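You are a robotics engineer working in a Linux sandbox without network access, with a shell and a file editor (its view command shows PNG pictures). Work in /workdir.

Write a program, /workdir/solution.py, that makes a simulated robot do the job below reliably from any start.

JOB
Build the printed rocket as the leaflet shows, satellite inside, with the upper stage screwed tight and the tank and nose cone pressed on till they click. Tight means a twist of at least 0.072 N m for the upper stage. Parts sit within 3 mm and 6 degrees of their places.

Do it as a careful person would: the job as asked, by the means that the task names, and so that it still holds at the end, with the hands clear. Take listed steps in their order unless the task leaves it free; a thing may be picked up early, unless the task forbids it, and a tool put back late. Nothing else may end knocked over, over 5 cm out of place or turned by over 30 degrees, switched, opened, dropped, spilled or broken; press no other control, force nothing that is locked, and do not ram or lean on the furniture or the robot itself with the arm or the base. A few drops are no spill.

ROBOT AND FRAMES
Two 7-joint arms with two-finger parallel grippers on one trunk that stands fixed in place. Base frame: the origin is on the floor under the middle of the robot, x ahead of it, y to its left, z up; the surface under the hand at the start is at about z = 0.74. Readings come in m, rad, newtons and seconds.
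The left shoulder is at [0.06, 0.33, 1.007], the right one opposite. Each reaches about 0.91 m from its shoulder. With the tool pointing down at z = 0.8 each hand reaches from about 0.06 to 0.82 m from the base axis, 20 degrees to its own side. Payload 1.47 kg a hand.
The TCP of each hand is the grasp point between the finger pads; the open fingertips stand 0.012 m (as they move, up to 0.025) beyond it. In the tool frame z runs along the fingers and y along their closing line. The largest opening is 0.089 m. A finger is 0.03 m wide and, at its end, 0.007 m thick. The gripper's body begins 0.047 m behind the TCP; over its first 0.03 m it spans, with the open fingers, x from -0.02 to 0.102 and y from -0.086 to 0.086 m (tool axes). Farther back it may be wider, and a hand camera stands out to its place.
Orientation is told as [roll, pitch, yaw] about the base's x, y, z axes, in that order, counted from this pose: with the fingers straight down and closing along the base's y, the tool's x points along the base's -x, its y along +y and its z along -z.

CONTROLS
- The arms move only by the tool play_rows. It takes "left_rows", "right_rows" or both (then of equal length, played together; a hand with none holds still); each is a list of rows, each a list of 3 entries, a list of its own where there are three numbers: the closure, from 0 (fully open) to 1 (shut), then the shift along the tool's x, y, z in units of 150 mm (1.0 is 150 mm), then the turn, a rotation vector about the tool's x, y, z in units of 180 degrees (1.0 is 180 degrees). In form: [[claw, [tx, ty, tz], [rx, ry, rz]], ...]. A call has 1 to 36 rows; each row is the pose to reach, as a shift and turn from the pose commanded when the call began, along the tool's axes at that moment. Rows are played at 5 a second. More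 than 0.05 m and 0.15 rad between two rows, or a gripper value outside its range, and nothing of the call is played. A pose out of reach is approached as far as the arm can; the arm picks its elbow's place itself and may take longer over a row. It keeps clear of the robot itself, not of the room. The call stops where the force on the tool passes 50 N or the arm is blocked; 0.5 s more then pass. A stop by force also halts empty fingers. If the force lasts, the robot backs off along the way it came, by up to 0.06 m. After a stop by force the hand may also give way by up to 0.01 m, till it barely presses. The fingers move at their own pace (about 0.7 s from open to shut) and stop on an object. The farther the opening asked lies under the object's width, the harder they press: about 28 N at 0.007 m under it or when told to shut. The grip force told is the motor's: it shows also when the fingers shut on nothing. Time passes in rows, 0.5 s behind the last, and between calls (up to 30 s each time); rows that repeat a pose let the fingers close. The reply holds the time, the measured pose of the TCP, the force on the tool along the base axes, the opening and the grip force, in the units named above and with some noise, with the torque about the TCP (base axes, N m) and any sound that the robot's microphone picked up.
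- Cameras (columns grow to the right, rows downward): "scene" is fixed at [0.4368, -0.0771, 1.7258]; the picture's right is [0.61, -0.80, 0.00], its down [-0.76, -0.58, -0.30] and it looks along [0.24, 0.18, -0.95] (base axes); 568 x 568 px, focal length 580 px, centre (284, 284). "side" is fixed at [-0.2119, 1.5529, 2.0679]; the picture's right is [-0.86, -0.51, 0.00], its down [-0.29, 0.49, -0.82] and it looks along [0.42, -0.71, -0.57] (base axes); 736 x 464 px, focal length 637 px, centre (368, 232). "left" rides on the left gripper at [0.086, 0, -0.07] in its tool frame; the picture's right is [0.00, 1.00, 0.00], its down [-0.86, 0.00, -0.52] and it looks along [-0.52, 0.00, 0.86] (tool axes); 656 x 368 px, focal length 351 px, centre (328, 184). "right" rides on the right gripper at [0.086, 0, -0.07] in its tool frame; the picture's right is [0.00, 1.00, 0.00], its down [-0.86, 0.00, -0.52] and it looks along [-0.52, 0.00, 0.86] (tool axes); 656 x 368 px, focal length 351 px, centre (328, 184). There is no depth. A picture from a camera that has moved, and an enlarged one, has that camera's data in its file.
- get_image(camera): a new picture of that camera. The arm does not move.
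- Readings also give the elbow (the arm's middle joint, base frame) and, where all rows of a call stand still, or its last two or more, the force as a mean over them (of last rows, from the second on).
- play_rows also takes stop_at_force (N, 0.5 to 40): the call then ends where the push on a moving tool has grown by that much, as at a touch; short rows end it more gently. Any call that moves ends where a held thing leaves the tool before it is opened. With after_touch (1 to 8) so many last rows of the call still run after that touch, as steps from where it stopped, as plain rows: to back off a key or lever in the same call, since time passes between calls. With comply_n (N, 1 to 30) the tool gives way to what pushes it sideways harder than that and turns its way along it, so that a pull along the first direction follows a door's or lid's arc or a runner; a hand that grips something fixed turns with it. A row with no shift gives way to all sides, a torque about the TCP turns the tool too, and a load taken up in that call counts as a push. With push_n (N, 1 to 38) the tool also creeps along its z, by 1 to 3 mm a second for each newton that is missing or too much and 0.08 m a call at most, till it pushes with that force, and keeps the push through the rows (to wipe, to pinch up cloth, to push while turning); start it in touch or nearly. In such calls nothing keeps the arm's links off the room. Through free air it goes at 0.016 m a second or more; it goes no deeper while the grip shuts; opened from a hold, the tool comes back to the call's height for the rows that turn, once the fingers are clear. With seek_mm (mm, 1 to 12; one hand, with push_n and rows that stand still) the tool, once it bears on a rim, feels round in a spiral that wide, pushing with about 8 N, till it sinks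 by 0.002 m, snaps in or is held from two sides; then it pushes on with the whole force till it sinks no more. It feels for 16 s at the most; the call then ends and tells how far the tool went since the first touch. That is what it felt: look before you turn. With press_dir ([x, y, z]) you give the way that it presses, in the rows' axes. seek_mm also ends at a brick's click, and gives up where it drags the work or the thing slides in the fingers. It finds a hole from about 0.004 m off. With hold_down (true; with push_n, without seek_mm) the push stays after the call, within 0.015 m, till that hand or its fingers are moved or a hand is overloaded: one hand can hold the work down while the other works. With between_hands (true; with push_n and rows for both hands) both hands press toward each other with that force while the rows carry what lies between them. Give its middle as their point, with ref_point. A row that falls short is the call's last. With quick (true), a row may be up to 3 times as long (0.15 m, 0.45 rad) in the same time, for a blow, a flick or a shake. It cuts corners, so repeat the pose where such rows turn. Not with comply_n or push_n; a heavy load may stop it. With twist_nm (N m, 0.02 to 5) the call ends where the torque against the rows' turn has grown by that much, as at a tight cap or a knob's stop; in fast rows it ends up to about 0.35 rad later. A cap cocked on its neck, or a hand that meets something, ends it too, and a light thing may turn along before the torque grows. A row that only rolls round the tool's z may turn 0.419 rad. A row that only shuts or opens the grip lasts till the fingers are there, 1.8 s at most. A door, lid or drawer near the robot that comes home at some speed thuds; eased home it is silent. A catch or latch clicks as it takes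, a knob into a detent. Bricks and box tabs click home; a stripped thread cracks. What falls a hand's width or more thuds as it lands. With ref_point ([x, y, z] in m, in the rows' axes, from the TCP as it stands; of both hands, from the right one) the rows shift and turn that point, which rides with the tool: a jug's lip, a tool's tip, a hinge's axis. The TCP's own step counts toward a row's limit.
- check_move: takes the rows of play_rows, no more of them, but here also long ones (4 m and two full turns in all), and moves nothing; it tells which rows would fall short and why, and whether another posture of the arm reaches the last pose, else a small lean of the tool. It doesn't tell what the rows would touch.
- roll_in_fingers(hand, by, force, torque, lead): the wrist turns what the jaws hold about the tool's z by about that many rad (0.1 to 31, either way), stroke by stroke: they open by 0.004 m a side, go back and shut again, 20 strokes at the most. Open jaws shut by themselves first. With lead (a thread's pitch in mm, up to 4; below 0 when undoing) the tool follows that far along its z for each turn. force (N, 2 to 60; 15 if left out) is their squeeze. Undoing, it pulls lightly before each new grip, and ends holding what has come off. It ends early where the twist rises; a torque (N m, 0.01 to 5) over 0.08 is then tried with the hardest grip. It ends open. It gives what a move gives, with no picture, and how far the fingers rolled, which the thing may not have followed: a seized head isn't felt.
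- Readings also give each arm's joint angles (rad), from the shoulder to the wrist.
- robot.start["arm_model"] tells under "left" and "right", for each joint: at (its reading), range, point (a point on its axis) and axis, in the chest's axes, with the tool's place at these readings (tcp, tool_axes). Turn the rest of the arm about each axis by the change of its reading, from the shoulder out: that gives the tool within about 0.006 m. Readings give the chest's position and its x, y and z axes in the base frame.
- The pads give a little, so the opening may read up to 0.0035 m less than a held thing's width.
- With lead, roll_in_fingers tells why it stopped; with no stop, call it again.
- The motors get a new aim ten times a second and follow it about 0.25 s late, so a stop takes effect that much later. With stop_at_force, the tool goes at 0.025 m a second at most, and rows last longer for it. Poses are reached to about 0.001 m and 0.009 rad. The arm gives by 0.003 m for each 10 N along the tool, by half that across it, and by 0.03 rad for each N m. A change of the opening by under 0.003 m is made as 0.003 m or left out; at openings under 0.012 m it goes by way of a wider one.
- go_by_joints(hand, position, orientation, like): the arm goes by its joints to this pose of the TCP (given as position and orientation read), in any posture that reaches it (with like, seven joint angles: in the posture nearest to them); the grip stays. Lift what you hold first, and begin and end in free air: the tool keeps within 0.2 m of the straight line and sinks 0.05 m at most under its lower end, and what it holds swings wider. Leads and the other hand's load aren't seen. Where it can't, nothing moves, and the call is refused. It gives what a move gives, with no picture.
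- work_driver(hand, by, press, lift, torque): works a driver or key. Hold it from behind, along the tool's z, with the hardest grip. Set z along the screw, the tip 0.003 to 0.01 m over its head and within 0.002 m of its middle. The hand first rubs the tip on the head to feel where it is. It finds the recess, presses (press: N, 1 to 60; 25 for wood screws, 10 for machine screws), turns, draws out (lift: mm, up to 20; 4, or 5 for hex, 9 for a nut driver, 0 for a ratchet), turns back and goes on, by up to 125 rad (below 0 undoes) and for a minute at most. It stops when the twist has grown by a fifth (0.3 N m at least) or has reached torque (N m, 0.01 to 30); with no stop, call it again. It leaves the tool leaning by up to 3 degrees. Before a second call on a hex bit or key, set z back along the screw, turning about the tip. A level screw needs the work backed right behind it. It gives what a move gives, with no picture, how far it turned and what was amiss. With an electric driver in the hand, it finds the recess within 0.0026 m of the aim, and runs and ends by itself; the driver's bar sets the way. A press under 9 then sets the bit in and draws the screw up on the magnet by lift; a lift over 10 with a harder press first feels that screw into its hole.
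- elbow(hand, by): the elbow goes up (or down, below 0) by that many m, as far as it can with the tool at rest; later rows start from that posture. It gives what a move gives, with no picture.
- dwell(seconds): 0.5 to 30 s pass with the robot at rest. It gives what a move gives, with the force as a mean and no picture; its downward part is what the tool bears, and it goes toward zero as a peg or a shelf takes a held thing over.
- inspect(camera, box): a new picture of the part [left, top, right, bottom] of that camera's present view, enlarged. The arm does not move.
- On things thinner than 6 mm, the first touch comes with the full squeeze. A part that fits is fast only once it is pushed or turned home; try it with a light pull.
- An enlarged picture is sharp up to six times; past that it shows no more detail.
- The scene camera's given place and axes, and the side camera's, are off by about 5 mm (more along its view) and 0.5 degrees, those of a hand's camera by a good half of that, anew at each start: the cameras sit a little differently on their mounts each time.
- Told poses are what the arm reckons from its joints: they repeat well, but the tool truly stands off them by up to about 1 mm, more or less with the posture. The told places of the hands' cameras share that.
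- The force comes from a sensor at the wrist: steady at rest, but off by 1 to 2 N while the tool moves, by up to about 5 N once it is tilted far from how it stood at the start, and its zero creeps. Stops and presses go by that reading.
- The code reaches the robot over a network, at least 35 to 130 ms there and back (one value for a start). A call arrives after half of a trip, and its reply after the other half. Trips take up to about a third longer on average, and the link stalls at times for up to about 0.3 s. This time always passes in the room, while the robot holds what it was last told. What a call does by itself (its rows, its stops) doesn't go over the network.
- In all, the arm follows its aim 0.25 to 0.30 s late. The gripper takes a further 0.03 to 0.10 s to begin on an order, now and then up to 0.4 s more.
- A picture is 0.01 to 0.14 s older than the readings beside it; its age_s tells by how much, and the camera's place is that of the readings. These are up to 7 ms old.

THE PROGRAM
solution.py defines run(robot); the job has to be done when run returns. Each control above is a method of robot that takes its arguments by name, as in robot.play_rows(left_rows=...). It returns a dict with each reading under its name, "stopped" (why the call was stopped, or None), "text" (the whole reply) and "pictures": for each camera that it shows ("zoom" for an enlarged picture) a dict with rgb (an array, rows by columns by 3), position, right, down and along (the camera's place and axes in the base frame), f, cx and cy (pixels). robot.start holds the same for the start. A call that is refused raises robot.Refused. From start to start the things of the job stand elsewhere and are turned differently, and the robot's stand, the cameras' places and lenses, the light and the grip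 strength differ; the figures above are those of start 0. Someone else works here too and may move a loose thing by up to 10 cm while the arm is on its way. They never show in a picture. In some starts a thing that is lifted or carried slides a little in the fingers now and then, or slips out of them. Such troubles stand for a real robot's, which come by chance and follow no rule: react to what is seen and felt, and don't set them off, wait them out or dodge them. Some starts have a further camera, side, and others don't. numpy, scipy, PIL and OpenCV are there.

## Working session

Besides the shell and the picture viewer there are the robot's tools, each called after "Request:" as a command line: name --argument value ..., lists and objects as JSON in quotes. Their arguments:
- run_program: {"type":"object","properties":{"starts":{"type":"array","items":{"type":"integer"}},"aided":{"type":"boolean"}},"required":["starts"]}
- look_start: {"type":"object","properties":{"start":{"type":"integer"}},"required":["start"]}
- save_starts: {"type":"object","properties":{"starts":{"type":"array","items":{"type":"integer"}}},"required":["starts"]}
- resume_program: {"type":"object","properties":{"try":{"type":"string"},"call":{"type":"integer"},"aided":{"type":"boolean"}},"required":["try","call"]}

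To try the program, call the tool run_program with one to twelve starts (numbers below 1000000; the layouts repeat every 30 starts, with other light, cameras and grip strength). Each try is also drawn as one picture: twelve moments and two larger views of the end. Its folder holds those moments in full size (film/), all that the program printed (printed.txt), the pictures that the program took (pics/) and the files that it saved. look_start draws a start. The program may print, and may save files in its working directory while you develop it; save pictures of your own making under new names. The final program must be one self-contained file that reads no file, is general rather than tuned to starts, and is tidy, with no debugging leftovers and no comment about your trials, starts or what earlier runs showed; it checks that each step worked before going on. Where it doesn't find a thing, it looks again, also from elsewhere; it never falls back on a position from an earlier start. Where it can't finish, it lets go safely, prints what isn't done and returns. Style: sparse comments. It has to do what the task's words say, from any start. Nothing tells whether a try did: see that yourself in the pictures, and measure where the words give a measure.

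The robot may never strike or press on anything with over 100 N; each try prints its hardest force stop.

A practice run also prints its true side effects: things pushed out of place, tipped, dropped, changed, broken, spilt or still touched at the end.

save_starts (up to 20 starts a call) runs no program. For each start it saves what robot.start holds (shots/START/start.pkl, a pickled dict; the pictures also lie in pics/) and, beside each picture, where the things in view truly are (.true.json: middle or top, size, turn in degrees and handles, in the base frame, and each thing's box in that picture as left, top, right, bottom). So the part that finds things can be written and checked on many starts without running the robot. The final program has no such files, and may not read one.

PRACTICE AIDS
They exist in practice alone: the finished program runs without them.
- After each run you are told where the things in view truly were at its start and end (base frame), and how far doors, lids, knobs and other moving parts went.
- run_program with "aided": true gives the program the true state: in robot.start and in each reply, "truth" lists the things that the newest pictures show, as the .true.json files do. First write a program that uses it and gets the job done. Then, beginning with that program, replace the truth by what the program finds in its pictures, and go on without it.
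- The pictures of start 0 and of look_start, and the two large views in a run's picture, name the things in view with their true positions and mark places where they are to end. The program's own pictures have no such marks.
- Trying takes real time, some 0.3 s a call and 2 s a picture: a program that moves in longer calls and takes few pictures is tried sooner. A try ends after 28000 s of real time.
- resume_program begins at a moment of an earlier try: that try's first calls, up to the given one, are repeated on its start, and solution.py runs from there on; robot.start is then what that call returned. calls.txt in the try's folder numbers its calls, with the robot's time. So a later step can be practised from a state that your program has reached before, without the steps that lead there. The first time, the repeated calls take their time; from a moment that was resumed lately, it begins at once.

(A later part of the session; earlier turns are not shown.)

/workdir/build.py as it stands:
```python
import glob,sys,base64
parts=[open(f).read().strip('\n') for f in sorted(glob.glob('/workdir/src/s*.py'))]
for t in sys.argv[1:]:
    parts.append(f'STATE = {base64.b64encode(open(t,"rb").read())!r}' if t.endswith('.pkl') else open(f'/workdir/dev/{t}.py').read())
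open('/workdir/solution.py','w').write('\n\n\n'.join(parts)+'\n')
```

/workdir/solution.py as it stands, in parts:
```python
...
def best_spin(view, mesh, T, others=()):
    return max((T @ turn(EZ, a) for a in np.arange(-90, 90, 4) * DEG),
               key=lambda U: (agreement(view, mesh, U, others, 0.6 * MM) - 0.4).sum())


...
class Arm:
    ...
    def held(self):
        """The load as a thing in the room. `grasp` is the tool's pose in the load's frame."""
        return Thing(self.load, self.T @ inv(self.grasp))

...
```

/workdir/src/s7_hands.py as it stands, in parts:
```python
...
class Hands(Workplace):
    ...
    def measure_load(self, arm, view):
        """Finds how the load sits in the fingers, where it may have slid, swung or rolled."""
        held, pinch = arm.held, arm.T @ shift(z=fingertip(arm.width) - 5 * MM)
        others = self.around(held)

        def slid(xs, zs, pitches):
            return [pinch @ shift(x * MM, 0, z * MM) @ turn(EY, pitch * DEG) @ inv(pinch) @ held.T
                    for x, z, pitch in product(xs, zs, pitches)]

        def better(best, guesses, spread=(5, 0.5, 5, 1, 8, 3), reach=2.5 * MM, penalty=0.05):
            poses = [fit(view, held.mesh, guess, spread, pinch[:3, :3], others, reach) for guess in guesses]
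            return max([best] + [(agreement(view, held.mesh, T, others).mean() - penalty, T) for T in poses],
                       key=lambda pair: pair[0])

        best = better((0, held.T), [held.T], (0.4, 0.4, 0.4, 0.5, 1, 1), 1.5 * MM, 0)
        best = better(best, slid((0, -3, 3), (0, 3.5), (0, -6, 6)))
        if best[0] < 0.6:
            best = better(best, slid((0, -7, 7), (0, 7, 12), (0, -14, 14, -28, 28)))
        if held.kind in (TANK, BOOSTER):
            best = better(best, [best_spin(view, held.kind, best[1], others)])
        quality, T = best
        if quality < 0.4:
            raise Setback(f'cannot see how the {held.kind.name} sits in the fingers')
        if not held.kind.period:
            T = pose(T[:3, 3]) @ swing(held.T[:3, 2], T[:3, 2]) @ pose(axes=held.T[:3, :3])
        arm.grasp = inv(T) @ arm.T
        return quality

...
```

```bash
cd /workdir && cat src/s8_job.py src/s9_run.py; echo -------; cat dev/tail.py; echo ------; cat sm.sh tr.sh dev/xr.py
```

```text
# ---------------------------------------------------------------- the job

TIGHT = 0.072
TRIES = 8


class Job(Hands):
    def __init__(self, robot):
        super().__init__(robot)
        self.seat, self.fastened, self.rocket_moved = None, False, False

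    # ------------------------------------------------------------ the stand

    def prepare(self):
        self.survey()
        self.locate_stand()
        if norm(self.rocket.T[:3, 3] - self.site) > 0.05:
            self.draw_stand_near()
        for arm in sorted(self.arms, key=lambda arm: arm.parked):
            if not arm.calibrated:
                self.calibrate(arm)
        self.park_both()
        seen = Thing(STAND, self.rocket.T)
        if self.refind(self.scene(self.scene(), seen.middle, 0.15), seen, 0.04, level=4):
            self.correct_scene(self.rocket.middle - seen.middle)

    def correct_scene(self, error):
        """Shifts the scene camera, and all that it has found, by its error as seen on the stand."""
        if norm(error) < 0.04:
            error = error * (1, 1, 0)
            self.scene_offset += error
            self.back += error[0]
            for thing in self.trays + self.loose:
                thing.T = pose(error) @ thing.T

    def locate_stand(self):
        """Measures the stand with a hand's camera, after searching for it if the scene camera saw none."""
        for place in [self.site + (x, y, 0) for y, x in product((0, 0.2, -0.2), (0.2, 0))] if self.rocket is None else ():
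            views = self.views_of(place, 0.35)
            while self.rocket is None and (view := next(views, None)):
                self.rocket = next(iter(detect(view, {STAND: 1}, (0.25, self.back, -0.55, 0.55), lambda point: TABLE)), None)
        if self.rocket is None:
            raise Setback('found no stand')
        rough = self.rocket.middle
        if not any(self.refind(view, self.rocket, 0.045, level=4) for view in self.views_of(rough, 0.22, 1)):
            self.lose(self.rocket)
            raise Setback('the stand is no longer where it was')
        self.correct_scene(self.rocket.middle - rough)

    def draw_stand_near(self):
        """Sets the stand where both hands reach it from above, turned so that the wrist can face every slot."""
        arm = self.pick(self.rocket, lambda arm, G, width: True)
        yaw = bearing(self.site - self.arms[0].chain.shoulder) / DEG
        points = [self.site + (x, y, 0) for x, y in product((0, -0.04), (0, 0.04, -0.04, 0.08, -0.08))]
        self.rocket = self.set_down(arm, points, (yaw - 90, yaw + 90))

    def calibrate(self, arm):
        """Finds where the hand's camera really sits, by looking at the stand from three sides."""
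        self.park(self.other(arm))
        views, sightings = [], []
        top = self.rocket.T[:3, 3] + EZ * 0.135
        outward = bearing(top - arm.chain.shoulder) + np.pi
        postures = [next(arm.chain.postures(pose(top) @ turn(EZ, outward + a) @ DOWN)) for a in (-1.75, 0, 1.75)]
        if arm.width < 0.07:
            arm.set_width(OPEN)
        for q in sorted(postures, key=lambda q: -np.sign(arm.joints[6]) * q[6]):
            self.travel(arm, q)
            views.append(arm.look())
            if not self.refind(views[-1], self.rocket, 0.015, level=5):
                self.lose(self.rocket)
                raise Setback('the stand is no longer where it was')
            sightings.append(self.rocket.T)
        arm.correction, arm.calibrated = mount_error(views, sightings), True
        self.rocket.T = upright(views[-1].T @ arm.correction @ inv(views[-1].T) @ sightings[-1])

    def relocate_rocket(self):
        for arm in self.arms:
            if not arm.parked:
                arm.rise(0.1)
                self.park(arm)
        yaws = range(-44, 45, 4)
        self.refind(self.scene(self.scene(), self.rocket.middle, 0.25), self.rocket, 0.13, 3, yaws)
        if not any(self.refind(view, self.rocket, 0.13, 1, yaws) for view in self.views_of(self.rocket.middle, 0.32)):
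            raise Setback('found no rocket')
        self.rocket_moved = False

    # ------------------------------------------------------------ one part

    def fetch(self, step):
        """Gets the step's part into a hand that can set it in its place; returns the arm."""
        places, space = [self.rocket.T @ seat for seat in step.seats], Space([self.rocket], 9)

        def usable(arm, G, width):
            return G[2, 2] < -0.7 and any(self.reachable_places(arm, G, width, places, hover_over(step), space))

        arm = next((arm for arm in self.arms if arm.load), None)
        if arm is None:
            if step.kind in self.missing():
                self.search(step.kind)
            parts = [t for t in self.loose if t.kind is step.kind]
            if not parts:
                raise Setback(f'found no {step.kind.name}')
            arm = self.pick(min(parts, key=lambda t: norm(t.middle - self.rocket.middle)), usable)
        return arm if usable(arm, arm.grasp, arm.grip_width) else self.pass_over(arm, usable)

    def measure_rocket(self, view):
        mesh, others = self.rocket.mesh, self.around(self.rocket)
        T = fit(view, mesh, upright(self.rocket.T), (3, 3, 0.5, 0.15, 0.15, 2), others=others, reach=3 * MM)
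        if agreement(view, mesh, T, others).mean() > 0.5:
            self.rocket.T = T
        elif not self.refind(view, self.rocket, 0.015, yaws=range(-12, 13, 4)):
            self.rocket_moved = True
            raise Setback('the rocket is no longer where it was')

    def sight(self, arm, step):
        """Measures the load and the rocket in one picture, so that the camera's errors cancel."""
        mouth = apply(self.rocket.T @ self.seat, (0, 0, step.entry * MM))
        view = arm.look((arm.held.middle + mouth) / 2, 0.05)
        self.measure_load(arm, view)
        self.measure_rocket(view)

    def height(self, arm):
        """How far the load stands above its seat, in mm."""
        return (inv(self.rocket.T @ self.seat) @ arm.held.T)[2, 3] / MM

    def align(self, arm, offset):
        return arm.glide(self.rocket.T @ self.seat @ offset @ arm.grasp, step=3 * MM, stop_at_force=3)

    def feel_down(self, arm, step, force):
        """Lowers the load toward its place; tells whether it came to bear on something."""
        return bool(arm.rise((step.rest - 6 - self.height(arm)) * MM, step=MM, stop_at_force=force)['stopped'])

    def withdraw(self, arm, step):
        arm.rise((step.clear + 10 - self.height(arm)) * MM, step=4 * MM, stop_at_force=9)

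    def insert(self, arm, step):
        """Lowers the load into its place, feeling round for the opening where it bears on the rim."""
        for _ in range(3):
            self.sight(arm, step)
            if apart(arm.held.T, self.rocket.T @ self.seat)[1] > 4 * DEG:
                self.align(arm, hover_over(step))
                self.sight(arm, step)
            for height in sorted({step.clear, step.entry}, reverse=True):
                self.align(arm, shift(z=(height + 4) * MM))
            bears = self.feel_down(arm, step, 3)
            if self.height(arm) > max(step.entry - 7, step.rest + 2):
                arm.glide(arm.aim, rest=2, push_n=5, seek_mm=3, press_dir=list(-arm.T[2, :3]))
            if step.rest + 2 < self.height(arm) < step.entry - 7:
                bears = self.feel_down(arm, step, 8)
            if bears and abs(self.height(arm) - step.rest) < 4.5:
                return
            self.withdraw(arm, step)
        raise Setback(f'the {step.kind.name} does not go in')

    def press(self, arm, step):
        """Pushes harder each time until the part clicks, or is fast against a light pull."""
        for force in (14, 21, 28, 35):
            if not arm.clicked:
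                arm.rise(-(force * 0.4 + 5) * MM, step=MM, stop_at_force=force)
        if not arm.clicked and not arm.rise(6 * MM, step=0.5 * MM, stop_at_force=4)['stopped']:
            self.withdraw(arm, step)
            raise Setback(f'the {step.kind.name} does not click')

    def screw(self, arm):
        """Rolls the upper stage down its thread until the twist is twice what tight asks for."""
        arm.load = None
        for _ in range(3):
            reply = arm.call('roll_in_fingers', hand=arm.name, by=5 * np.pi, force=15, torque=2 * TIGHT, lead=3)
            arm.aim, arm.claw = arm.T, 1 - arm.width / OPEN
            if 'twist' in (reply['stopped'] or ''):
                return
        self.release(arm)
        raise Setback('the upper stage does not tighten')

    def see_on_seat(self, view, part, step):
        """Brings a part's pose up to date if a picture shows it in its place, or stuck on the way there."""
        self.measure_rocket(view)
        place, others, seen = self.rocket.T @ self.seat, self.around(part), []
        for height, spread in product(range(0, step.entry + 3, 4), ((0.7, 0.7, 1.5, 1, 1, 2.5), (2, 2, 3, 10, 10, 3))):
            T = fit(view, part.mesh, shift(z=height * MM) @ place, spread, others=others)
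            seen.append((agreement(view, part.mesh, T, others).mean() - 0.05 * bool(seen), T))
            if seen[0][0] > 0.65:
                break
        quality, T = max(seen, key=lambda pair: pair[0])
        if quality > 0.45:
            part.T, part.quality = T, quality
        return quality > 0.45

    def in_place(self, step, arm=None):
        """Looks whether the part sits in its place, from other sides too if it does not seem to."""
        part = Thing(step.kind, self.rocket.T @ self.seat)
        self.loose.append(part)
        try:
            for view in chain([arm.look(part.middle, 0.06)] if arm else [], self.views_of(part.middle, 0.2)):
                if self.see_on_seat(view, part, step) and (self.fastened or not step.rest):
                    error = inv(self.rocket.T @ self.seat) @ part.T
                    if norm(apply(error, part.mesh.middle) - part.mesh.middle) < 2.5 * MM and error[2, 2] > np.cos(5 * DEG):
                        part.quality = 0
                        return True
            return False
        finally:
            if not part.quality:
                self.lose(part)

    def mount(self, step):
        if self.rocket_moved:
            self.relocate_rocket()
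        if not (self.seat is not None and step.kind in self.missing() and self.in_place(step)):
            arm = self.fetch(step)
            self.seat, self.fastened, arm.clicked = None, False, False
            place = self.carry(arm, [self.rocket.T @ seat for seat in step.seats], hover_over(step))
            self.seat = inv(self.rocket.T) @ place
            self.insert(arm, step)
            if step.kind is UPPER:
                self.screw(arm)
            elif step.rest:
                self.press(arm, step)
            self.fastened = True
            self.release(arm)
            if not self.in_place(step, arm):
                raise Setback(f'the {step.kind.name} does not sit in its place')
        self.mounted.append((step.kind, self.seat))
        self.rocket.mesh, self.seat = self.rocket.mesh.joined(step.kind.mesh, self.seat), None

    # ------------------------------------------------------------ the whole

    def recover(self, put_down):
        """Backs the hands away from whatever they are close to."""
        self.stale = True
        for arm in self.arms:
            arm.load = arm.load if arm.holding else None
            if not arm.parked and self.space(arm).gap(arm, arm.joints, arm.width) < 5 * MM:
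                arm.glide(arm.T @ shift(z=-0.04), step=5 * MM, stop_at_force=9)
        for arm in self.arms:
            if arm.load and (put_down or arm.load is STAND):
                self.put_aside(arm)

    def persist(self, task, *arguments):
        """Tries a task until it works; a part that fails twice running is put down and taken anew."""
        for attempt in range(TRIES):
            try:
                if attempt:
                    self.recover(put_down=attempt % 3 == 2)
                task(*arguments)
                return True
            except Setback as setback:
                print(f'Setback: {setback}.')
        return False

    def leave(self):
        self.recover(put_down=True)
        self.park_both()
def run(robot):
    job = Job(robot)
    if job.persist(job.prepare):
        all(job.persist(job.mount, step) for step in STEPS)
    job.persist(job.leave)
    left = [step.kind.name for step in STEPS[len(job.mounted):]]
    print(f'Not done: {", ".join(left)}.' if left else 'The rocket is built.')
-------
# ---- debug tail
import pickle, time, functools, os
from PIL import Image
np.set_printoptions(precision=2, suppress=True, linewidth=220)
_D = dict(n=0, t=0.0, v=0, view=None, job=None)
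def show(T):
    return f"{np.round(T[:3,3]*1e3,1)}{np.round(Rotation.from_matrix(T[:3,:3]).as_euler('ZYZ' if abs(T[2,2])<.97 else 'xyz',degrees=True),1)}"
def log(*a): print(f"[{_D['n']} {_D['t']:.0f}s]", *a, file=open('log.txt', 'a'))
def trace(*a): print(f"[{_D['n']}]", *a, file=open('trace.txt', 'a'))
def overlay(view, items, others=()):
    im = np.ascontiguousarray((255*np.clip((view.rgb-4)/255*1.2,0,1)**.7).astype('uint8'))
    for it in items:
        mesh, T = it[:2]
        pts, n, _ = view.outline(mesh, T, 35, others)
        if not len(pts): continue
        px = view.project(apply(T, pts)); slack = max(.7, .25*MM*view.scale(apply(T, mesh.middle)))
        off, clear = view.edges(px, n, slack)
        for p, o, c in zip(px, off, clear):
            cv2.circle(im, tuple(np.round(p*16).astype(int)), 7, (0,255,0) if abs(o)<slack and c>.2 else (255,0,255), -1, cv2.LINE_AA, 4)
        if len(it) > 2: cv2.putText(im, it[2], tuple(px.mean(0).astype(int)), 0, .4, (0,255,255))
    return im
def note(view, items, others=()):
    if not hasattr(view, 'items'): view.items = []
    view.items += items
    Image.fromarray(overlay(view, view.items, others)).save(f'o{view.id:03d}.png')
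_call = Arm.call
def call(self, control, **k):
    r = _call(self, control, **k)
    _D['n'] += 1
    _D['t'] = r.get('time', _D['t'])
    extra = [l for l in r['text'].split('\n') if l.strip() and not l.startswith(('time', 'left_', 'right_', 'chest')) and 'joints allow' not in l]
    if control not in ('get_image', 'inspect'):
        o = {a: b for a, b in k.items() if 'rows' not in a and a not in ('position', 'orientation', 'like', 'hand')}
        extra = [e for e in extra if e != r['stopped']]
        line = f"    {_D['n']} {_D['t']:.1f} {self.name[0]} {control[:4]} {o or ''} {show(self.T @ DOWN)} w{self.width*1e3:.1f} F{self.reading('ft_force')} q{self.joints} {(r['stopped'] or '')[:90]} {extra or ''}"
        open('trace.txt', 'a').write(line + '\n')
        if (extra and not any('first touch' in e for e in extra)) or (r['stopped'] and 'as much as was asked' not in r['stopped'] and 'sank and bears' not in r['stopped']): log('   ', control, (r['stopped'] or '')[:150], str(extra)[:300])
    return r
Arm.call = call
_vinit = View.__init__
def vinit(self, picture, *a, **k):
    _vinit(self, picture, *a, **k)
    self.id = _D['n']; _D['view'] = self
    j = _D['job']
    if j: pickle.dump(dict(picture=dict(picture), args=a[:1], arms=[(x.T, x.width, x.load and x.load.name, x.grasp) for x in j.arms], things=[(t.kind.name, t.T) for t in j.trays + j.things], mounted=[(k.name, T) for k, T in j.mounted]), open(f'v{self.id:03d}.pkl', 'wb'))
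View.__init__ = vinit
_jinit = Job.__init__
def jinit(self, robot):
    _jinit(self, robot); _D['job'] = self
Job.__init__ = jinit
_identify, _detect = identify, detect
def identify(view, kind, *a):
    r = _identify(view, kind, *a); _D.setdefault('sc', []).append(f'{kind.name[:3]}{r[0]:.2f}'); return r
def detect(view, *a):
    t = time.process_time(); _D['sc'] = []; r = _detect(view, *a)
    log('detect', f'{time.process_time()-t:.1f}s', *[f'{x.kind.name[:3]}{x.quality:.2f}' for x in r]); open('trace.txt', 'a').write(' '.join(_D['sc']) + '\n')
    for x in r: open('trace.txt', 'a').write(f'      {x.kind.name} {x.quality:.2f} {np.round(x.middle*1e3,1)} {show(x.T)}\n')
    note(view, [(x.mesh, x.T, x.kind.name[:3]) for x in r]); return r
_refind = Job.refind
def refind(self, view, thing, *a, **k):
    m, T = thing.middle, thing.T
    r = _refind(self, view, thing, *a, **k)
    trace('refind', thing.kind.name, r and f'{thing.quality:.2f} moved {(thing.middle-m)*1e3} {apart(T,thing.T)[1]/DEG:.1f} {show(thing.T)}')
    if not r: log('refind failed', thing.kind.name)
    note(view, [(thing.mesh, thing.T)], self.around(thing)); return r
Job.refind = refind
_ml = Job.measure_load
def measure_load(self, arm, view, *a, **k):
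    G = arm.grasp; r = _ml(self, arm, view, *a, **k); d = to_twist(inv(arm.grasp) @ G)
    trace('load', arm.load.name, f'{r:.2f}', 'slid', (apply(inv(arm.grasp), arm.load.mesh.middle) - apply(inv(G), arm.load.mesh.middle))*1e3, d[3:]/DEG)
    note(view, [(arm.held.mesh, arm.held.T)], self.around(arm.held)); return r
Job.measure_load = measure_load
_me = mount_error
def mount_error(*a):
    r = _me(*a); t = to_twist(r); log('mount', t[:3]*1e3, t[3:]/DEG, *[show(v.T @ r @ inv(v.T) @ T) for v, T in zip(*a)]); return r

KINDS = {k.name: k for k in [STAND, TRAY, *KIT]}
def save(j, **more):
    st = dict(n=_D['n'], t=_D['t'], trays=[t.T for t in j.trays], loose=[(t.kind.name, t.T) for t in j.loose], rocket=j.rocket and j.rocket.T,
              mounted=[(k.name, T) for k, T in j.mounted], back=j.back, off=j.scene_offset, more=more, extra={k: getattr(j, k) for k in ('site', 'stale', 'seat', 'fastened', 'rocket_moved')}, readings={k: v for k, v in j.arms[0].readings.items() if k not in ('pictures', 'truth')},
              arms=[{k: (v.name if k == 'load' and v else v) for k, v in vars(a).items() if k not in ('robot', 'readings', 'chain', 'lens')} for a in j.arms],
              lens=[(a.lens.f, a.lens.centre, a.lens.size) for a in j.arms])
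    pickle.dump(st, open(f"s{_D['n']:03d}.pkl", 'wb'))
def restore(robot):
    import base64
    st = pickle.loads(base64.b64decode(STATE))
    pics = {n: dict(position=np.zeros(3), right=EX, down=EY, along=EZ, f=f, cx=c[0] + .5, cy=c[1] + .5, rgb=np.zeros((*sz[::-1], 3))) for n, (f, c, sz) in zip(('left', 'right'), st['lens'])}
    robot.start = {**st['readings'], 'pictures': pics}
    j = Job(robot); _D['n'], _D['t'] = st['n'], st['t']
    j.trays = [Thing(TRAY, T) for T in st['trays']]; j.loose = [Thing(KINDS[k], T) for k, T in st['loose']]
    j.mounted = [(KINDS[k], T) for k, T in st['mounted']]; j.back, j.scene_offset = st['back'], st['off']
    if st['rocket'] is not None:
        j.rocket = Thing(STAND, st['rocket'])
        for k, T in j.mounted: j.rocket.mesh = j.rocket.mesh.joined(k.mesh, T)
    for a, d in zip(j.arms, st['arms']):
        vars(a).update(d); a.load = a.load and KINDS[a.load]
    vars(j).update(st.get('extra', {}))
    return j, st['more']
_mr = Job.measure_rocket
def measure_rocket(self, view):
    T = self.rocket.T
    try: _mr(self, view)
    finally:
        o = self.around(self.rocket)
        trace('rocket', f'{agreement(view, self.rocket.mesh, self.rocket.T, o).mean():.2f}', 'moved', show(inv(T) @ self.rocket.T))
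        note(view, [(self.rocket.mesh, self.rocket.T)], o + [(self.rocket.mesh, self.rocket.T)])
Job.measure_rocket = measure_rocket
_sos = Job.see_on_seat
def see_on_seat(self, view, part, step):
    r = _sos(self, view, part, step)
    e = inv(self.rocket.T @ self.seat) @ part.T
    log('seat', part.kind.name, r, f'{part.quality:.2f}', (apply(e, part.mesh.middle) - part.mesh.middle) * 1e3, f'{angle_between(e[:3,2],EZ)/DEG:.1f}')
    note(view, [(part.mesh, part.T)], self.around(part) + [(self.rocket.mesh, self.rocket.T), (part.mesh, part.T)]); return r
Job.see_on_seat = see_on_seat
_fd = Job.feel_down
def feel_down(self, arm, step, force):
    trace('before', show(inv(self.rocket.T @ self.seat) @ arm.held.T))
    r = _fd(self, arm, step, force)
    trace('felt', r, show(inv(self.rocket.T @ self.seat) @ arm.held.T), 'F', arm.reading('ft_force'))
    _D.setdefault('h', []).append(round(self.height(arm), 1)); return r
Job.feel_down = feel_down
_mount = Job.mount
def mount(self, step):
    save(self); _D['h'] = []
    _mount(self, step)
    log('MOUNTED', step.kind.name, *_D['h'])
Job.mount = mount
_po = Job.pass_over
def pass_over(self, giver, usable):
    save(self); r = _po(self, giver, usable); log('passed', r.load.name, show(r.grasp)); return r
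Job.pass_over = pass_over
_grip = Job.grip
def grip(self, arm, thing, grasp):
    trace('grip', thing.kind.name, show(thing.T), 'G', show(grasp.G), f'{grasp.opening*1e3:.0f}')
    if self.other(arm).load and _D['view']: note(_D['view'], [(thing.mesh, thing.T)])
    _grip(self, arm, thing, grasp)
Job.grip = grip
_sinit = Setback.__init__
def sinit(self, *a): _sinit(self, *a); log('!!', str(a[0])[:200])
Setback.__init__ = sinit

_cs = Job.correct_scene
def correct_scene(self, e): log('scene error', e*1e3); _cs(self, e)
Job.correct_scene = correct_scene
_ins = Job.insert
def insert(self, arm, step):
    _ins(self, arm, step); _D['h'].append(f'-> {self.height(arm):.1f}')
Job.insert = insert
------
#!/bin/bash
# sm.sh RUNPREFIX : compact summary of runs
for d in /workdir/runs/$1*; do echo "== $(basename $d): $(grep -c snap $d/log.txt) snaps, $(grep -o 'fingers rolled: [0-9.]*' $d/log.txt | tr '\n' ' ')"
grep MOUNTED $d/log.txt | sed 's/.*MOUNTED //; s/^\(...\)[a-z ]*/\1 /; s/ -> / >/' | tr '\n' '|'; echo
grep -E '!!|refind failed|left the tool|stopped in' $d/log.txt | grep -v snap | cut -c1-130; done
#!/bin/bash
# tr.sh RUN FROM TO : compact trace between call numbers
awk -v a=$2 -v b=$3 '{n=$1; gsub(/[][]/,"",n); if (n ~ /^[0-9]+$/) {c=n+0} if (c>=a && c<=b && n ~ /^[0-9]+$/) print}' /workdir/runs/$1/trace.txt | sed "s/ q\[[^]]*\]//; s/'stop_at_force'/saf/; s/  */ /g; s/stopped in row/STOP/; s/(left hand): //; s/(right hand): //; s/the force on the tool changed.*//" | cut -c1-${4:-190}
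def run(robot):
    job, m = restore(robot)
    all(job.persist(job.mount, step) for step in STEPS[len(job.mounted):])
    job.persist(job.leave)
    left = [step.kind.name for step in STEPS[len(job.mounted):]]
    print(f'Not done: {", ".join(left)}.' if left else 'The rocket is built.')
```

```bash
cd /workdir && python3 - <<'E'
p='src/s7_hands.py'
s=open(p).read()
s=s.replace("best = better(best, [best_spin(view, held.kind, best[1], others)])","best = better(best, [best_spin(view, held.kind, T, others) for T in (best[1], held.T)])")
open(p,'w').write(s)
E
python3 build.py tail && python3 -c "import ast;ast.parse(open('solution.py').read())" && python3 -m pyflakes solution.py 2>&1 | head; nproc
```

```text
python3.13: No module named pyflakes
2
```

Request:
run_program --starts '[13,14,15,16,18,19,20,22,24,27,28,29]'

```text
start 13: the program ran to its end; ended at 634 s after 285 calls; force stops 0; side effects: none; picture: runs/027_start13/film.png
truly, at the start (base frame, m): rocket stand middle [0.552, -0.056, 0.783], turned -10.0 degrees; rocket fin middle [0.563, 0.217, 0.766], turned -90.0 degrees; rocket fin middle [0.647, 0.217, 0.766], turned -90.0 degrees; rocket fin middle [0.563, 0.127, 0.766], turned -90.0 degrees; rocket fin middle [0.647, 0.127, 0.766], turned -90.0 degrees; rocket booster middle [0.7, 0.22, 0.785], turned 0.0 degrees; rocket booster middle [0.7, 0.13, 0.785], turned 0.0 degrees; rocket collar middle [0.691, -0.313, 0.75], turned -90.0 degrees; model satellite middle [0.541, -0.265, 0.756], turned -90.0 degrees; fuel tank middle [0.675, -0.232, 0.768], turned 78.0 degrees; upper stage middle [0.605, -0.213, 0.764], turned -90.0 degrees; nose cone middle [0.551, -0.331, 0.762], turned -173.0 degrees; fin tray middle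 [0.625, 0.175, 0.748], turned -90.0 degrees; rocket section tray middle [0.625, -0.265, 0.747], turned -90.0 degrees
truly, at the end (base frame, m): rocket stand middle [0.39, 0.0, 0.783], turned 38.0 degrees; rocket fin middle [0.385, -0.038, 0.79], turned -97.0 degrees; rocket fin middle [0.428, -0.005, 0.79], turned -7.0 degrees; rocket fin middle [0.395, 0.038, 0.79], turned 83.0 degrees; rocket fin middle [0.351, 0.005, 0.79], turned 173.0 degrees; rocket booster middle [0.366, -0.018, 0.839], turned -143.0 degrees; rocket booster middle [0.414, 0.018, 0.839], turned 37.0 degrees; rocket collar middle [0.39, 0.0, 0.88], turned 51.0 degrees; model satellite middle [0.39, 0.0, 0.93], turned -20.0 degrees; fuel tank middle [0.39, 0.0, 0.856], turned -143.0 degrees; upper stage middle [0.39, 0.0, 0.906], turned -102.0 degrees; nose cone middle [0.551, -0.331, 0.762], turned -174.0 degrees
Setback: the fin slipped out of the fingers.
Setback: the nose cone is no longer where it was.
Setback: the nose cone is no longer where it was.
Setback: the nose cone is no longer where it was.
Setback: the nose cone is no longer where it was.
Setback: the nose cone is no longer where it was.
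Setback: the nose cone is no longer where it was.
Setback: the nose cone is no longer where it was.
Setback: the nose cone is no longer where it was.
Not done: nose cone.

start 14: the program ran to its end; ended at 602 s after 270 calls; force stops 0; side effects: none; picture: runs/027_start14/film.png
truly, at the start (base frame, m): rocket stand middle [0.651, 0.062, 0.783], turned -60.0 degrees; rocket fin middle [0.563, 0.317, 0.766], turned -90.0 degrees; rocket fin middle [0.647, 0.317, 0.766], turned -90.0 degrees; rocket fin middle [0.563, 0.227, 0.766], turned -90.0 degrees; rocket fin middle [0.647, 0.227, 0.766], turned -90.0 degrees; rocket booster middle [0.7, 0.32, 0.785], turned 0.0 degrees; rocket booster middle [0.7, 0.23, 0.785], turned 0.0 degrees; rocket collar middle [0.699, -0.228, 0.75], turned -132.0 degrees; model satellite middle [0.547, -0.168, 0.756], turned -87.0 degrees; fuel tank middle [0.69, -0.113, 0.786], turned -82.0 degrees; upper stage middle [0.566, -0.118, 0.764], turned 162.0 degrees; nose cone middle [0.602, -0.19, 0.762], turned -106.0 degrees; fin tray middle [0.625, 0.275, 0.748], turned -90.0 degrees; rocket section tray middle [0.631, -0.164, 0.747], turned -87.0 degrees
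truly, at the end (base frame, m): rocket stand middle [0.409, 0.0, 0.783], turned -145.0 degrees; rocket fin middle [0.416, 0.038, 0.79], turned 80.0 degrees; rocket fin middle [0.371, 0.007, 0.79], turned 170.0 degrees; rocket fin middle [0.402, -0.038, 0.79], turned -100.0 degrees; rocket fin middle [0.447, -0.007, 0.79], turned -10.0 degrees; rocket booster middle [0.434, 0.016, 0.839], turned 34.0 degrees; rocket booster middle [0.384, -0.017, 0.839], turned -146.0 degrees; rocket collar middle [0.409, 0.0, 0.88], turned -13.0 degrees; model satellite middle [0.409, 0.0, 0.93], turned -86.0 degrees; fuel tank middle [0.409, 0.0, 0.856], turned 34.0 degrees; upper stage middle [0.409, 0.0, 0.906], turned 178.0 degrees; nose cone middle [0.409, 0.0, 0.948], turned 112.0 degrees
Setback: the fin does not go in.
Setback: found no way to pass the fin over.
Setback: found no way to pass the fin over.
Setback: found no way to pass the fin over.
The rocket is built.

start 15: the program ran to its end; ended at 533 s after 240 calls; force stops 0; side effects: none; picture: runs/027_start15/film.png
truly, at the start (base frame, m): rocket stand middle [0.56, -0.041, 0.783], turned 163.0 degrees; rocket fin middle [0.563, 0.217, 0.766], turned -90.0 degrees; rocket fin middle [0.647, 0.217, 0.766], turned -90.0 degrees; rocket fin middle [0.563, 0.127, 0.766], turned -90.0 degrees; rocket fin middle [0.647, 0.127, 0.766], turned -90.0 degrees; rocket booster middle [0.7, 0.22, 0.785], turned 0.0 degrees; rocket booster middle [0.7, 0.13, 0.785], turned 0.0 degrees; rocket collar middle [0.691, -0.313, 0.75], turned -90.0 degrees; model satellite middle [0.541, -0.265, 0.756], turned -90.0 degrees; fuel tank middle [0.67, -0.237, 0.768], turned -156.0 degrees; upper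 stage middle [0.554, -0.212, 0.764], turned 73.0 degrees; nose cone middle [0.605, -0.317, 0.773], turned -90.0 degrees; rocket section tray middle [0.625, -0.265, 0.747], turned -90.0 degrees; fin tray middle [0.625, 0.175, 0.748], turned -90.0 degrees
truly, at the end (base frame, m): rocket stand middle [0.386, -0.004, 0.783], turned -145.0 degrees; rocket fin middle [0.348, 0.003, 0.79], turned 170.0 degrees; rocket fin middle [0.425, -0.01, 0.79], turned -10.0 degrees; rocket fin middle [0.393, 0.034, 0.79], turned 80.0 degrees; rocket fin middle [0.38, -0.042, 0.79], turned -100.0 degrees; rocket booster middle [0.362, -0.021, 0.839], turned -146.0 degrees; rocket booster middle [0.411, 0.013, 0.839], turned 34.0 degrees; rocket collar middle [0.387, -0.004, 0.88], turned 40.0 degrees; model satellite middle [0.387, -0.003, 0.93], turned -30.0 degrees; fuel tank middle [0.386, -0.004, 0.856], turned -146.0 degrees; upper stage middle [0.386, -0.004, 0.906], turned 91.0 degrees; nose cone middle [0.386, -0.004, 0.948], turned -17.0 degrees
The rocket is built.

start 16: the program ran to its end; ended at 573 s after 246 calls; force stops 0; side effects: none; picture: runs/027_start16/film.png
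truly, at the start (base frame, m): rocket stand middle [0.688, 0.032, 0.783], turned -92.0 degrees; rocket fin middle [0.613, 0.317, 0.766], turned -90.0 degrees; rocket fin middle [0.697, 0.317, 0.766], turned -90.0 degrees; rocket fin middle [0.613, 0.227, 0.766], turned -90.0 degrees; rocket fin middle [0.697, 0.227, 0.766], turned -90.0 degrees; rocket booster middle [0.75, 0.32, 0.785], turned 0.0 degrees; rocket booster middle [0.75, 0.23, 0.785], turned 0.0 degrees; rocket collar middle [0.741, -0.213, 0.75], turned -90.0 degrees; model satellite middle [0.591, -0.165, 0.756], turned -90.0 degrees; fuel tank middle [0.737, -0.117, 0.786], turned -85.0 degrees; upper stage middle [0.674, -0.133, 0.764], turned -113.0 degrees; nose cone middle [0.63, -0.252, 0.762], turned 177.0 degrees; fin tray middle [0.675, 0.275, 0.748], turned -90.0 degrees
truly, at the end (base frame, m): rocket stand middle [0.447, -0.003, 0.783], turned -134.0 degrees; rocket fin middle [0.447, 0.036, 0.79], turned 91.0 degrees; rocket fin middle [0.408, -0.003, 0.79], turned -179.0 degrees; rocket fin middle [0.448, -0.042, 0.79], turned -89.0 degrees; rocket fin middle [0.486, -0.003, 0.79], turned 1.0 degrees; rocket booster middle [0.468, 0.018, 0.839], turned 45.0 degrees; rocket booster middle [0.426, -0.024, 0.839], turned -135.0 degrees; rocket collar middle [0.448, -0.003, 0.88], turned -64.0 degrees; model satellite middle [0.447, -0.002, 0.93], turned -77.0 degrees; fuel tank middle [0.447, -0.003, 0.856], turned 45.0 degrees; upper stage middle [0.447, -0.003, 0.906], turned -77.0 degrees; nose cone middle [0.447, -0.003, 0.948], turned 162.0 degrees
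Setback: found no way to pass the fin over.
Setback: found no way to pass the fin over.
Setback: found no way to pass the fin over.
Setback: found no way to pass the fin over.
The rocket is built.

start 18: the program ran to its end; ended at 559 s after 242 calls; force stops 0; side effects: none; picture: runs/027_start18/film.png
truly, at the start (base frame, m): rocket stand middle [0.676, 0.076, 0.783], turned -90.0 degrees; rocket fin middle [0.563, 0.317, 0.766], turned -90.0 degrees; rocket fin middle [0.647, 0.317, 0.766], turned -90.0 degrees; rocket fin middle [0.563, 0.227, 0.766], turned -90.0 degrees; rocket fin middle [0.647, 0.227, 0.766], turned -90.0 degrees; rocket booster middle [0.7, 0.32, 0.785], turned 0.0 degrees; rocket booster middle [0.7, 0.23, 0.785], turned 0.0 degrees; rocket collar middle [0.654, -0.243, 0.75], turned -65.0 degrees; model satellite middle [0.538, -0.161, 0.756], turned -91.0 degrees; fuel tank middle [0.699, -0.128, 0.768], turned -73.0 degrees; upper stage middle [0.603, -0.111, 0.764], turned -91.0 degrees; nose cone middle [0.611, -0.179, 0.762], turned -61.0 degrees; rocket section tray middle [0.622, -0.163, 0.747], turned -91.0 degrees; fin tray middle [0.625, 0.275, 0.748], turned -90.0 degrees
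truly, at the end (base frame, m): rocket stand middle [0.388, 0.003, 0.783], turned -140.0 degrees; rocket fin middle [0.391, 0.042, 0.79], turned 85.0 degrees; rocket fin middle [0.349, 0.006, 0.79], turned 175.0 degrees; rocket fin middle [0.384, -0.035, 0.79], turned -95.0 degrees; rocket fin middle [0.426, 0.0, 0.79], turned -5.0 degrees; rocket booster middle [0.411, 0.022, 0.839], turned 40.0 degrees; rocket booster middle [0.365, -0.016, 0.839], turned -140.0 degrees; rocket collar middle [0.387, 0.003, 0.88], turned 40.0 degrees; model satellite middle [0.387, 0.004, 0.93], turned -57.0 degrees; fuel tank middle [0.388, 0.003, 0.856], turned -140.0 degrees; upper stage middle [0.388, 0.003, 0.906], turned -64.0 degrees; nose cone middle [0.388, 0.003, 0.948], turned 164.0 degrees
The rocket is built.

start 19: the program ran to its end; ended at 789 s after 505 calls; force stops 0; side effects: none; picture: runs/027_start19/film.png
truly, at the start (base frame, m): rocket stand middle [0.602, 0.103, 0.783], turned -20.0 degrees; rocket fin middle [0.563, 0.366, 0.766], turned -90.0 degrees; rocket fin middle [0.647, 0.366, 0.766], turned -90.0 degrees; rocket fin middle [0.563, 0.276, 0.766], turned -90.0 degrees; rocket fin middle [0.647, 0.276, 0.766], turned -90.0 degrees; rocket booster middle [0.7, 0.37, 0.785], turned 0.0 degrees; rocket booster middle [0.7, 0.28, 0.785], turned 0.0 degrees; rocket collar middle [0.691, -0.163, 0.75], turned -90.0 degrees; model satellite middle [0.541, -0.115, 0.756], turned -90.0 degrees; fuel tank middle [0.687, -0.067, 0.786], turned -85.0 degrees; upper stage middle [0.555, -0.067, 0.764], turned 28.0 degrees; nose cone middle [0.633, -0.161, 0.762], turned 103.0 degrees; rocket section tray middle [0.625, -0.115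, 0.747], turned -90.0 degrees; fin tray middle [0.625, 0.325, 0.748], turned -90.0 degrees
truly, at the end (base frame, m): rocket stand middle [0.388, 0.002, 0.783], turned -45.0 degrees; rocket fin middle [0.427, 0.002, 0.79], turned 0.0 degrees; rocket fin middle [0.388, 0.041, 0.79], turned 90.0 degrees; rocket fin middle [0.349, 0.002, 0.79], turned 180.0 degrees; rocket fin middle [0.388, -0.036, 0.79], turned -90.0 degrees; rocket booster middle [0.409, -0.02, 0.839], turned -45.0 degrees; rocket booster middle [0.367, 0.024, 0.839], turned 135.0 degrees; rocket collar middle [0.572, -0.108, 0.75], turned 16.0 degrees; model satellite middle [0.537, -0.117, 0.756], turned -93.0 degrees; fuel tank middle [0.388, 0.002, 0.856], turned -45.0 degrees; upper stage middle [0.547, -0.07, 0.764], turned 23.0 degrees; nose cone middle [0.633, -0.161, 0.762], turned 103.0 degrees
Setback: the collar slipped out of the fingers.
Setback: found no collar.
Setback: found no collar.
Setback: found no collar.
Setback: found no collar.
Setback: found no collar.
Setback: found no collar.
Setback: the collar is no longer where it was.
Not done: collar, upper stage, satellite, nose cone.

start 20: the program ran to its end; ended at 367 s after 174 calls; force stops 0; side effects: rk booster1 is still touched; picture: runs/027_start20/film.png
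truly, at the start (base frame, m): rocket stand middle [0.667, 0.045, 0.783], turned -74.0 degrees; rocket fin middle [0.563, 0.317, 0.766], turned -90.0 degrees; rocket fin middle [0.647, 0.317, 0.766], turned -90.0 degrees; rocket fin middle [0.563, 0.227, 0.766], turned -90.0 degrees; rocket fin middle [0.647, 0.227, 0.766], turned -90.0 degrees; rocket booster middle [0.7, 0.32, 0.785], turned 0.0 degrees; rocket booster middle [0.7, 0.23, 0.785], turned 0.0 degrees; rocket collar middle [0.69, -0.216, 0.75], turned -91.0 degrees; model satellite middle [0.541, -0.166, 0.756], turned -91.0 degrees; fuel tank middle [0.668, -0.14, 0.768], turned 127.0 degrees; upper stage middle [0.598, -0.136, 0.764], turned -88.0 degrees; nose cone middle [0.609, -0.209, 0.762], turned -45.0 degrees; fin tray middle [0.625, 0.275, 0.748], turned -90.0 degrees
truly, at the end (base frame, m): rocket stand middle [0.39, 0.0, 0.783], turned -135.0 degrees; rocket fin middle [0.39, 0.038, 0.79], turned 90.0 degrees; rocket fin middle [0.351, -0.001, 0.79], turned 180.0 degrees; rocket fin middle [0.389, -0.039, 0.79], turned -90.0 degrees; rocket fin middle [0.428, -0.001, 0.79], turned 0.0 degrees; rocket booster middle [0.701, 0.32, 0.785], turned 0.0 degrees; rocket booster middle [0.36, -0.026, 0.928], turned -11.0 degrees; rocket collar middle [0.69, -0.216, 0.75], turned -91.0 degrees; model satellite middle [0.541, -0.166, 0.756], turned -91.0 degrees; fuel tank middle [0.39, 0.0, 0.856], turned -135.0 degrees; upper stage middle [0.598, -0.136, 0.764], turned -88.0 degrees; nose cone middle [0.609, -0.209, 0.762], turned -45.0 degrees; rocket section tray middle [0.625, -0.167, 0.747], turned -91.0 degrees
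Setback: found no way to pass the fin over.
Setback: found no way to pass the fin over.
Setback: the booster does not go in.
Setback: found no way to pass the booster over.
Setback: found no clear way.
Setback: found no way to pass the booster over.
Setback: found no way to pass the booster over.
Setback: found no clear way.
Setback: found no way to pass the booster over.
Setback: found no way to pass the booster over.
Setback: found no clear way.
Setback: found no clear way.
Setback: found no clear way.
Setback: found no clear way.
Setback: found no clear way.
Setback: found no clear way.
Setback: found no clear way.
Setback: found no clear way.
Not done: booster, booster, collar, upper stage, satellite, nose cone.

start 22: the program ran to its end; ended at 680 s after 269 calls; force stops 0; side effects: none; picture: runs/027_start22/film.png
truly, at the start (base frame, m): rocket stand middle [0.631, -0.049, 0.783], turned 159.0 degrees; rocket fin middle [0.563, 0.217, 0.766], turned -90.0 degrees; rocket fin middle [0.647, 0.217, 0.766], turned -90.0 degrees; rocket fin middle [0.563, 0.127, 0.766], turned -90.0 degrees; rocket fin middle [0.647, 0.127, 0.766], turned -90.0 degrees; rocket booster middle [0.7, 0.22, 0.785], turned 0.0 degrees; rocket booster middle [0.7, 0.13, 0.785], turned 0.0 degrees; rocket collar middle [0.664, -0.287, 0.75], turned -178.0 degrees; model satellite middle [0.541, -0.265, 0.756], turned -90.0 degrees; fuel tank middle [0.687, -0.217, 0.786], turned -85.0 degrees; upper stage middle [0.583, -0.217, 0.764], turned 172.0 degrees; nose cone middle [0.55, -0.318, 0.762], turned 146.0 degrees; rocket section tray middle [0.625, -0.265, 0.747], turned -90.0 degrees; fin tray middle [0.625, 0.175, 0.748], turned -90.0 degrees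; teal t-shirt middle [0.757, -0.602, 0.788], its own corners (two of the hem, then the upper outer ends) [[0.663, -0.61, 0.747], [0.768, -0.583, 0.746], [0.677, -0.731, 0.756], [0.688, -0.542, 0.745]], the middle of its top edge [0.868, -0.634, 0.749], 12% lying open; wash basket middle [0.765, -0.625, 0.782], turned -90.0 degrees
truly, at the end (base frame, m): rocket stand middle [0.39, 0.003, 0.783], turned -145.0 degrees; rocket fin middle [0.351, 0.009, 0.79], turned 170.0 degrees; rocket fin middle [0.428, -0.004, 0.79], turned -10.0 degrees; rocket fin middle [0.396, 0.041, 0.79], turned 80.0 degrees; rocket fin middle [0.383, -0.035, 0.79], turned -100.0 degrees; rocket booster middle [0.365, -0.014, 0.839], turned -146.0 degrees; rocket booster middle [0.414, 0.02, 0.839], turned 34.0 degrees; rocket collar middle [0.39, 0.003, 0.88], turned -61.0 degrees; model satellite middle [0.39, 0.004, 0.93], turned -98.0 degrees; fuel tank middle [0.39, 0.003, 0.856], turned 34.0 degrees; upper stage middle [0.39, 0.003, 0.906], turned 157.0 degrees; nose cone middle [0.39, 0.003, 0.948], turned 104.0 degrees
Setback: found no way to pass the fin over.
Setback: found no way to pass the fin over.
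Setback: the rocket is no longer where it was.
The rocket is built.

start 24: the program ran to its end; ended at 434 s after 196 calls; force stops 0; side effects: rk booster0 is still touched; picture: runs/027_start24/film.png
truly, at the start (base frame, m): rocket stand middle [0.573, -0.003, 0.783], turned 20.0 degrees; rocket fin middle [0.563, 0.267, 0.766], turned -90.0 degrees; rocket fin middle [0.647, 0.267, 0.766], turned -90.0 degrees; rocket fin middle [0.563, 0.177, 0.766], turned -90.0 degrees; rocket fin middle [0.647, 0.177, 0.766], turned -90.0 degrees; rocket booster middle [0.7, 0.27, 0.785], turned 0.0 degrees; rocket booster middle [0.7, 0.18, 0.785], turned 0.0 degrees; rocket collar middle [0.689, -0.266, 0.75], turned -91.0 degrees; model satellite middle [0.54, -0.214, 0.756], turned -91.0 degrees; fuel tank middle [0.687, -0.169, 0.786], turned -86.0 degrees; upper stage middle [0.623, -0.189, 0.764], turned 78.0 degrees; nose cone middle [0.639, -0.275, 0.762], turned -23.0 degrees; fin tray middle [0.625, 0.225, 0.748], turned -90.0 degrees; teal t-shirt middle [0.757, -0.552, 0.788], its own corners (two of the hem, then the upper outer ends) [[0.663, -0.56, 0.747], [0.768, -0.533, 0.746], [0.677, -0.681, 0.756], [0.688, -0.492, 0.745]], the middle of its top edge [0.868, -0.584, 0.749], 12% lying open; wash basket middle [0.765, -0.575, 0.782], turned -90.0 degrees
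truly, at the end (base frame, m): rocket stand middle [0.394, 0.0, 0.783], turned 45.0 degrees; rocket fin middle [0.393, -0.038, 0.79], turned -90.0 degrees; rocket fin middle [0.432, 0.0, 0.79], turned 0.0 degrees; rocket fin middle [0.394, 0.039, 0.79], turned 90.0 degrees; rocket fin middle [0.355, 0.001, 0.79], turned 180.0 degrees; rocket booster middle [0.365, -0.024, 0.927], turned -3.0 degrees; rocket booster middle [0.415, 0.022, 0.839], turned 45.0 degrees; rocket collar middle [0.689, -0.266, 0.75], turned -91.0 degrees; model satellite middle [0.54, -0.214, 0.756], turned -91.0 degrees; fuel tank middle [0.394, 0.0, 0.856], turned 45.0 degrees; upper stage middle [0.623, -0.189, 0.764], turned 78.0 degrees; nose cone middle [0.639, -0.275, 0.762], turned -23.0 degrees; rocket section tray middle [0.624, -0.216, 0.747], turned -91.0 degrees; fin tray middle [0.626, 0.225, 0.748], turned -90.0 degrees
Setback: the fin does not go in.
Setback: found no way to pass the fin over.
Setback: the booster does not go in.
Setback: found no way to pass the booster over.
Setback: found no clear way.
Setback: found no way to pass the booster over.
Setback: found no way to pass the booster over.
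Setback: found no clear way.
Setback: found no way to pass the booster over.
Setback: found no way to pass the booster over.
Setback: found no clear way.
Setback: found no clear way.
Setback: found no clear way.
Setback: found no clear way.
Setback: found no clear way.
Setback: found no clear way.
Setback: found no clear way.
Setback: found no clear way.
Not done: booster, collar, upper stage, satellite, nose cone.

start 27: the program ran to its end; ended at 519 s after 221 calls; force stops 0; side effects: none; picture: runs/027_start27/film.png
truly, at the start (base frame, m): rocket stand middle [0.643, 0.072, 0.783], turned -80.0 degrees; rocket fin middle [0.613, 0.317, 0.766], turned -90.0 degrees; rocket fin middle [0.697, 0.317, 0.766], turned -90.0 degrees; rocket fin middle [0.613, 0.227, 0.766], turned -90.0 degrees; rocket fin middle [0.697, 0.227, 0.766], turned -90.0 degrees; rocket booster middle [0.75, 0.32, 0.785], turned 0.0 degrees; rocket booster middle [0.75, 0.23, 0.785], turned 0.0 degrees; rocket collar middle [0.741, -0.213, 0.75], turned -90.0 degrees; model satellite middle [0.591, -0.165, 0.756], turned -90.0 degrees; fuel tank middle [0.737, -0.117, 0.786], turned -85.0 degrees; upper stage middle [0.638, -0.131, 0.764], turned 56.0 degrees; nose cone middle [0.662, -0.204, 0.762], turned 14.0 degrees; rocket section tray middle [0.675, -0.165, 0.747], turned -90.0 degrees; fin tray middle [0.675, 0.275, 0.748], turned -90.0 degrees
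truly, at the end (base frame, m): rocket stand middle [0.445, 0.0, 0.783], turned -135.0 degrees; rocket fin middle [0.445, 0.039, 0.79], turned 90.0 degrees; rocket fin middle [0.406, 0.0, 0.79], turned -180.0 degrees; rocket fin middle [0.445, -0.039, 0.79], turned -90.0 degrees; rocket fin middle [0.484, 0.0, 0.79], turned 0.0 degrees; rocket booster middle [0.466, 0.021, 0.839], turned 45.0 degrees; rocket booster middle [0.424, -0.021, 0.839], turned -135.0 degrees; rocket collar middle [0.445, 0.0, 0.88], turned -64.0 degrees; model satellite middle [0.446, 0.0, 0.93], turned -52.0 degrees; fuel tank middle [0.445, 0.0, 0.856], turned -135.0 degrees; upper stage middle [0.445, 0.0, 0.906], turned 83.0 degrees; nose cone middle [0.445, 0.0, 0.948], turned -166.0 degrees
The rocket is built.

start 28: the program ran to its end; ended at 579 s after 251 calls; force stops 0; side effects: none; picture: runs/027_start28/film.png
truly, at the start (base frame, m): rocket stand middle [0.689, 0.006, 0.783], turned -162.0 degrees; rocket fin middle [0.613, 0.266, 0.766], turned -90.0 degrees; rocket fin middle [0.697, 0.266, 0.766], turned -90.0 degrees; rocket fin middle [0.613, 0.176, 0.766], turned -90.0 degrees; rocket fin middle [0.697, 0.176, 0.766], turned -90.0 degrees; rocket booster middle [0.75, 0.27, 0.785], turned 0.0 degrees; rocket booster middle [0.75, 0.18, 0.785], turned 0.0 degrees; rocket collar middle [0.711, -0.244, 0.75], turned -179.0 degrees; model satellite middle [0.591, -0.215, 0.756], turned -90.0 degrees; fuel tank middle [0.737, -0.167, 0.786], turned -85.0 degrees; upper stage middle [0.655, -0.163, 0.764], turned -90.0 degrees; nose cone middle [0.618, -0.288, 0.762], turned -36.0 degrees
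truly, at the end (base frame, m): rocket stand middle [0.45, -0.003, 0.783], turned 48.0 degrees; rocket fin middle [0.448, 0.035, 0.79], turned 93.0 degrees; rocket fin middle [0.411, -0.005, 0.79], turned -177.0 degrees; rocket fin middle [0.452, -0.042, 0.79], turned -87.0 degrees; rocket fin middle [0.488, -0.001, 0.79], turned 3.0 degrees; rocket booster middle [0.47, 0.019, 0.839], turned 48.0 degrees; rocket booster middle [0.43, -0.026, 0.839], turned -132.0 degrees; rocket collar middle [0.45, -0.004, 0.88], turned -161.0 degrees; model satellite middle [0.45, -0.003, 0.93], turned -58.0 degrees; fuel tank middle [0.45, -0.003, 0.856], turned 48.0 degrees; upper stage middle [0.45, -0.003, 0.906], turned -84.0 degrees; nose cone middle [0.45, -0.003, 0.948], turned -112.0 degrees
Setback: found no way to pass the fin over.
Setback: found no way to pass the fin over.
Setback: found no way to pass the fin over.
Setback: found no way to pass the fin over.
The rocket is built.

start 29: the program ran to its end; ended at 568 s after 243 calls; force stops 0; side effects: none; picture: runs/027_start29/film.png
truly, at the start (base frame, m): rocket stand middle [0.622, 0.06, 0.783], turned -75.0 degrees; rocket fin middle [0.563, 0.317, 0.766], turned -90.0 degrees; rocket fin middle [0.647, 0.317, 0.766], turned -90.0 degrees; rocket fin middle [0.563, 0.227, 0.766], turned -90.0 degrees; rocket fin middle [0.647, 0.227, 0.766], turned -90.0 degrees; rocket booster middle [0.7, 0.32, 0.785], turned 0.0 degrees; rocket booster middle [0.7, 0.23, 0.785], turned 0.0 degrees; rocket collar middle [0.667, -0.248, 0.75], turned -59.0 degrees; model satellite middle [0.532, -0.159, 0.756], turned -93.0 degrees; fuel tank middle [0.681, -0.119, 0.786], turned -88.0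 degrees; upper stage middle [0.599, -0.111, 0.764], turned -93.0 degrees; nose cone middle [0.591, -0.203, 0.762], turned -119.0 degrees; rocket section tray middle [0.616, -0.164, 0.747], turned -93.0 degrees; fin tray middle [0.625, 0.275, 0.748], turned -90.0 degrees
truly, at the end (base frame, m): rocket stand middle [0.39, 0.0, 0.783], turned -137.0 degrees; rocket fin middle [0.391, 0.038, 0.79], turned 88.0 degrees; rocket fin middle [0.351, 0.001, 0.79], turned 178.0 degrees; rocket fin middle [0.389, -0.039, 0.79], turned -92.0 degrees; rocket fin middle [0.428, -0.002, 0.79], turned -2.0 degrees; rocket booster middle [0.412, 0.02, 0.839], turned 42.0 degrees; rocket booster middle [0.368, -0.021, 0.839], turned -138.0 degrees; rocket collar middle [0.39, 0.0, 0.88], turned 44.0 degrees; model satellite middle [0.389, 0.0, 0.93], turned -83.0 degrees; fuel tank middle [0.39, 0.0, 0.856], turned -138.0 degrees; upper stage middle [0.39, 0.0, 0.906], turned -97.0 degrees; nose cone middle [0.39, 0.0, 0.948], turned 161.0 degrees
Setback: found no way to pass the fin over.
Setback: found no way to pass the fin over.
The rocket is built.
```

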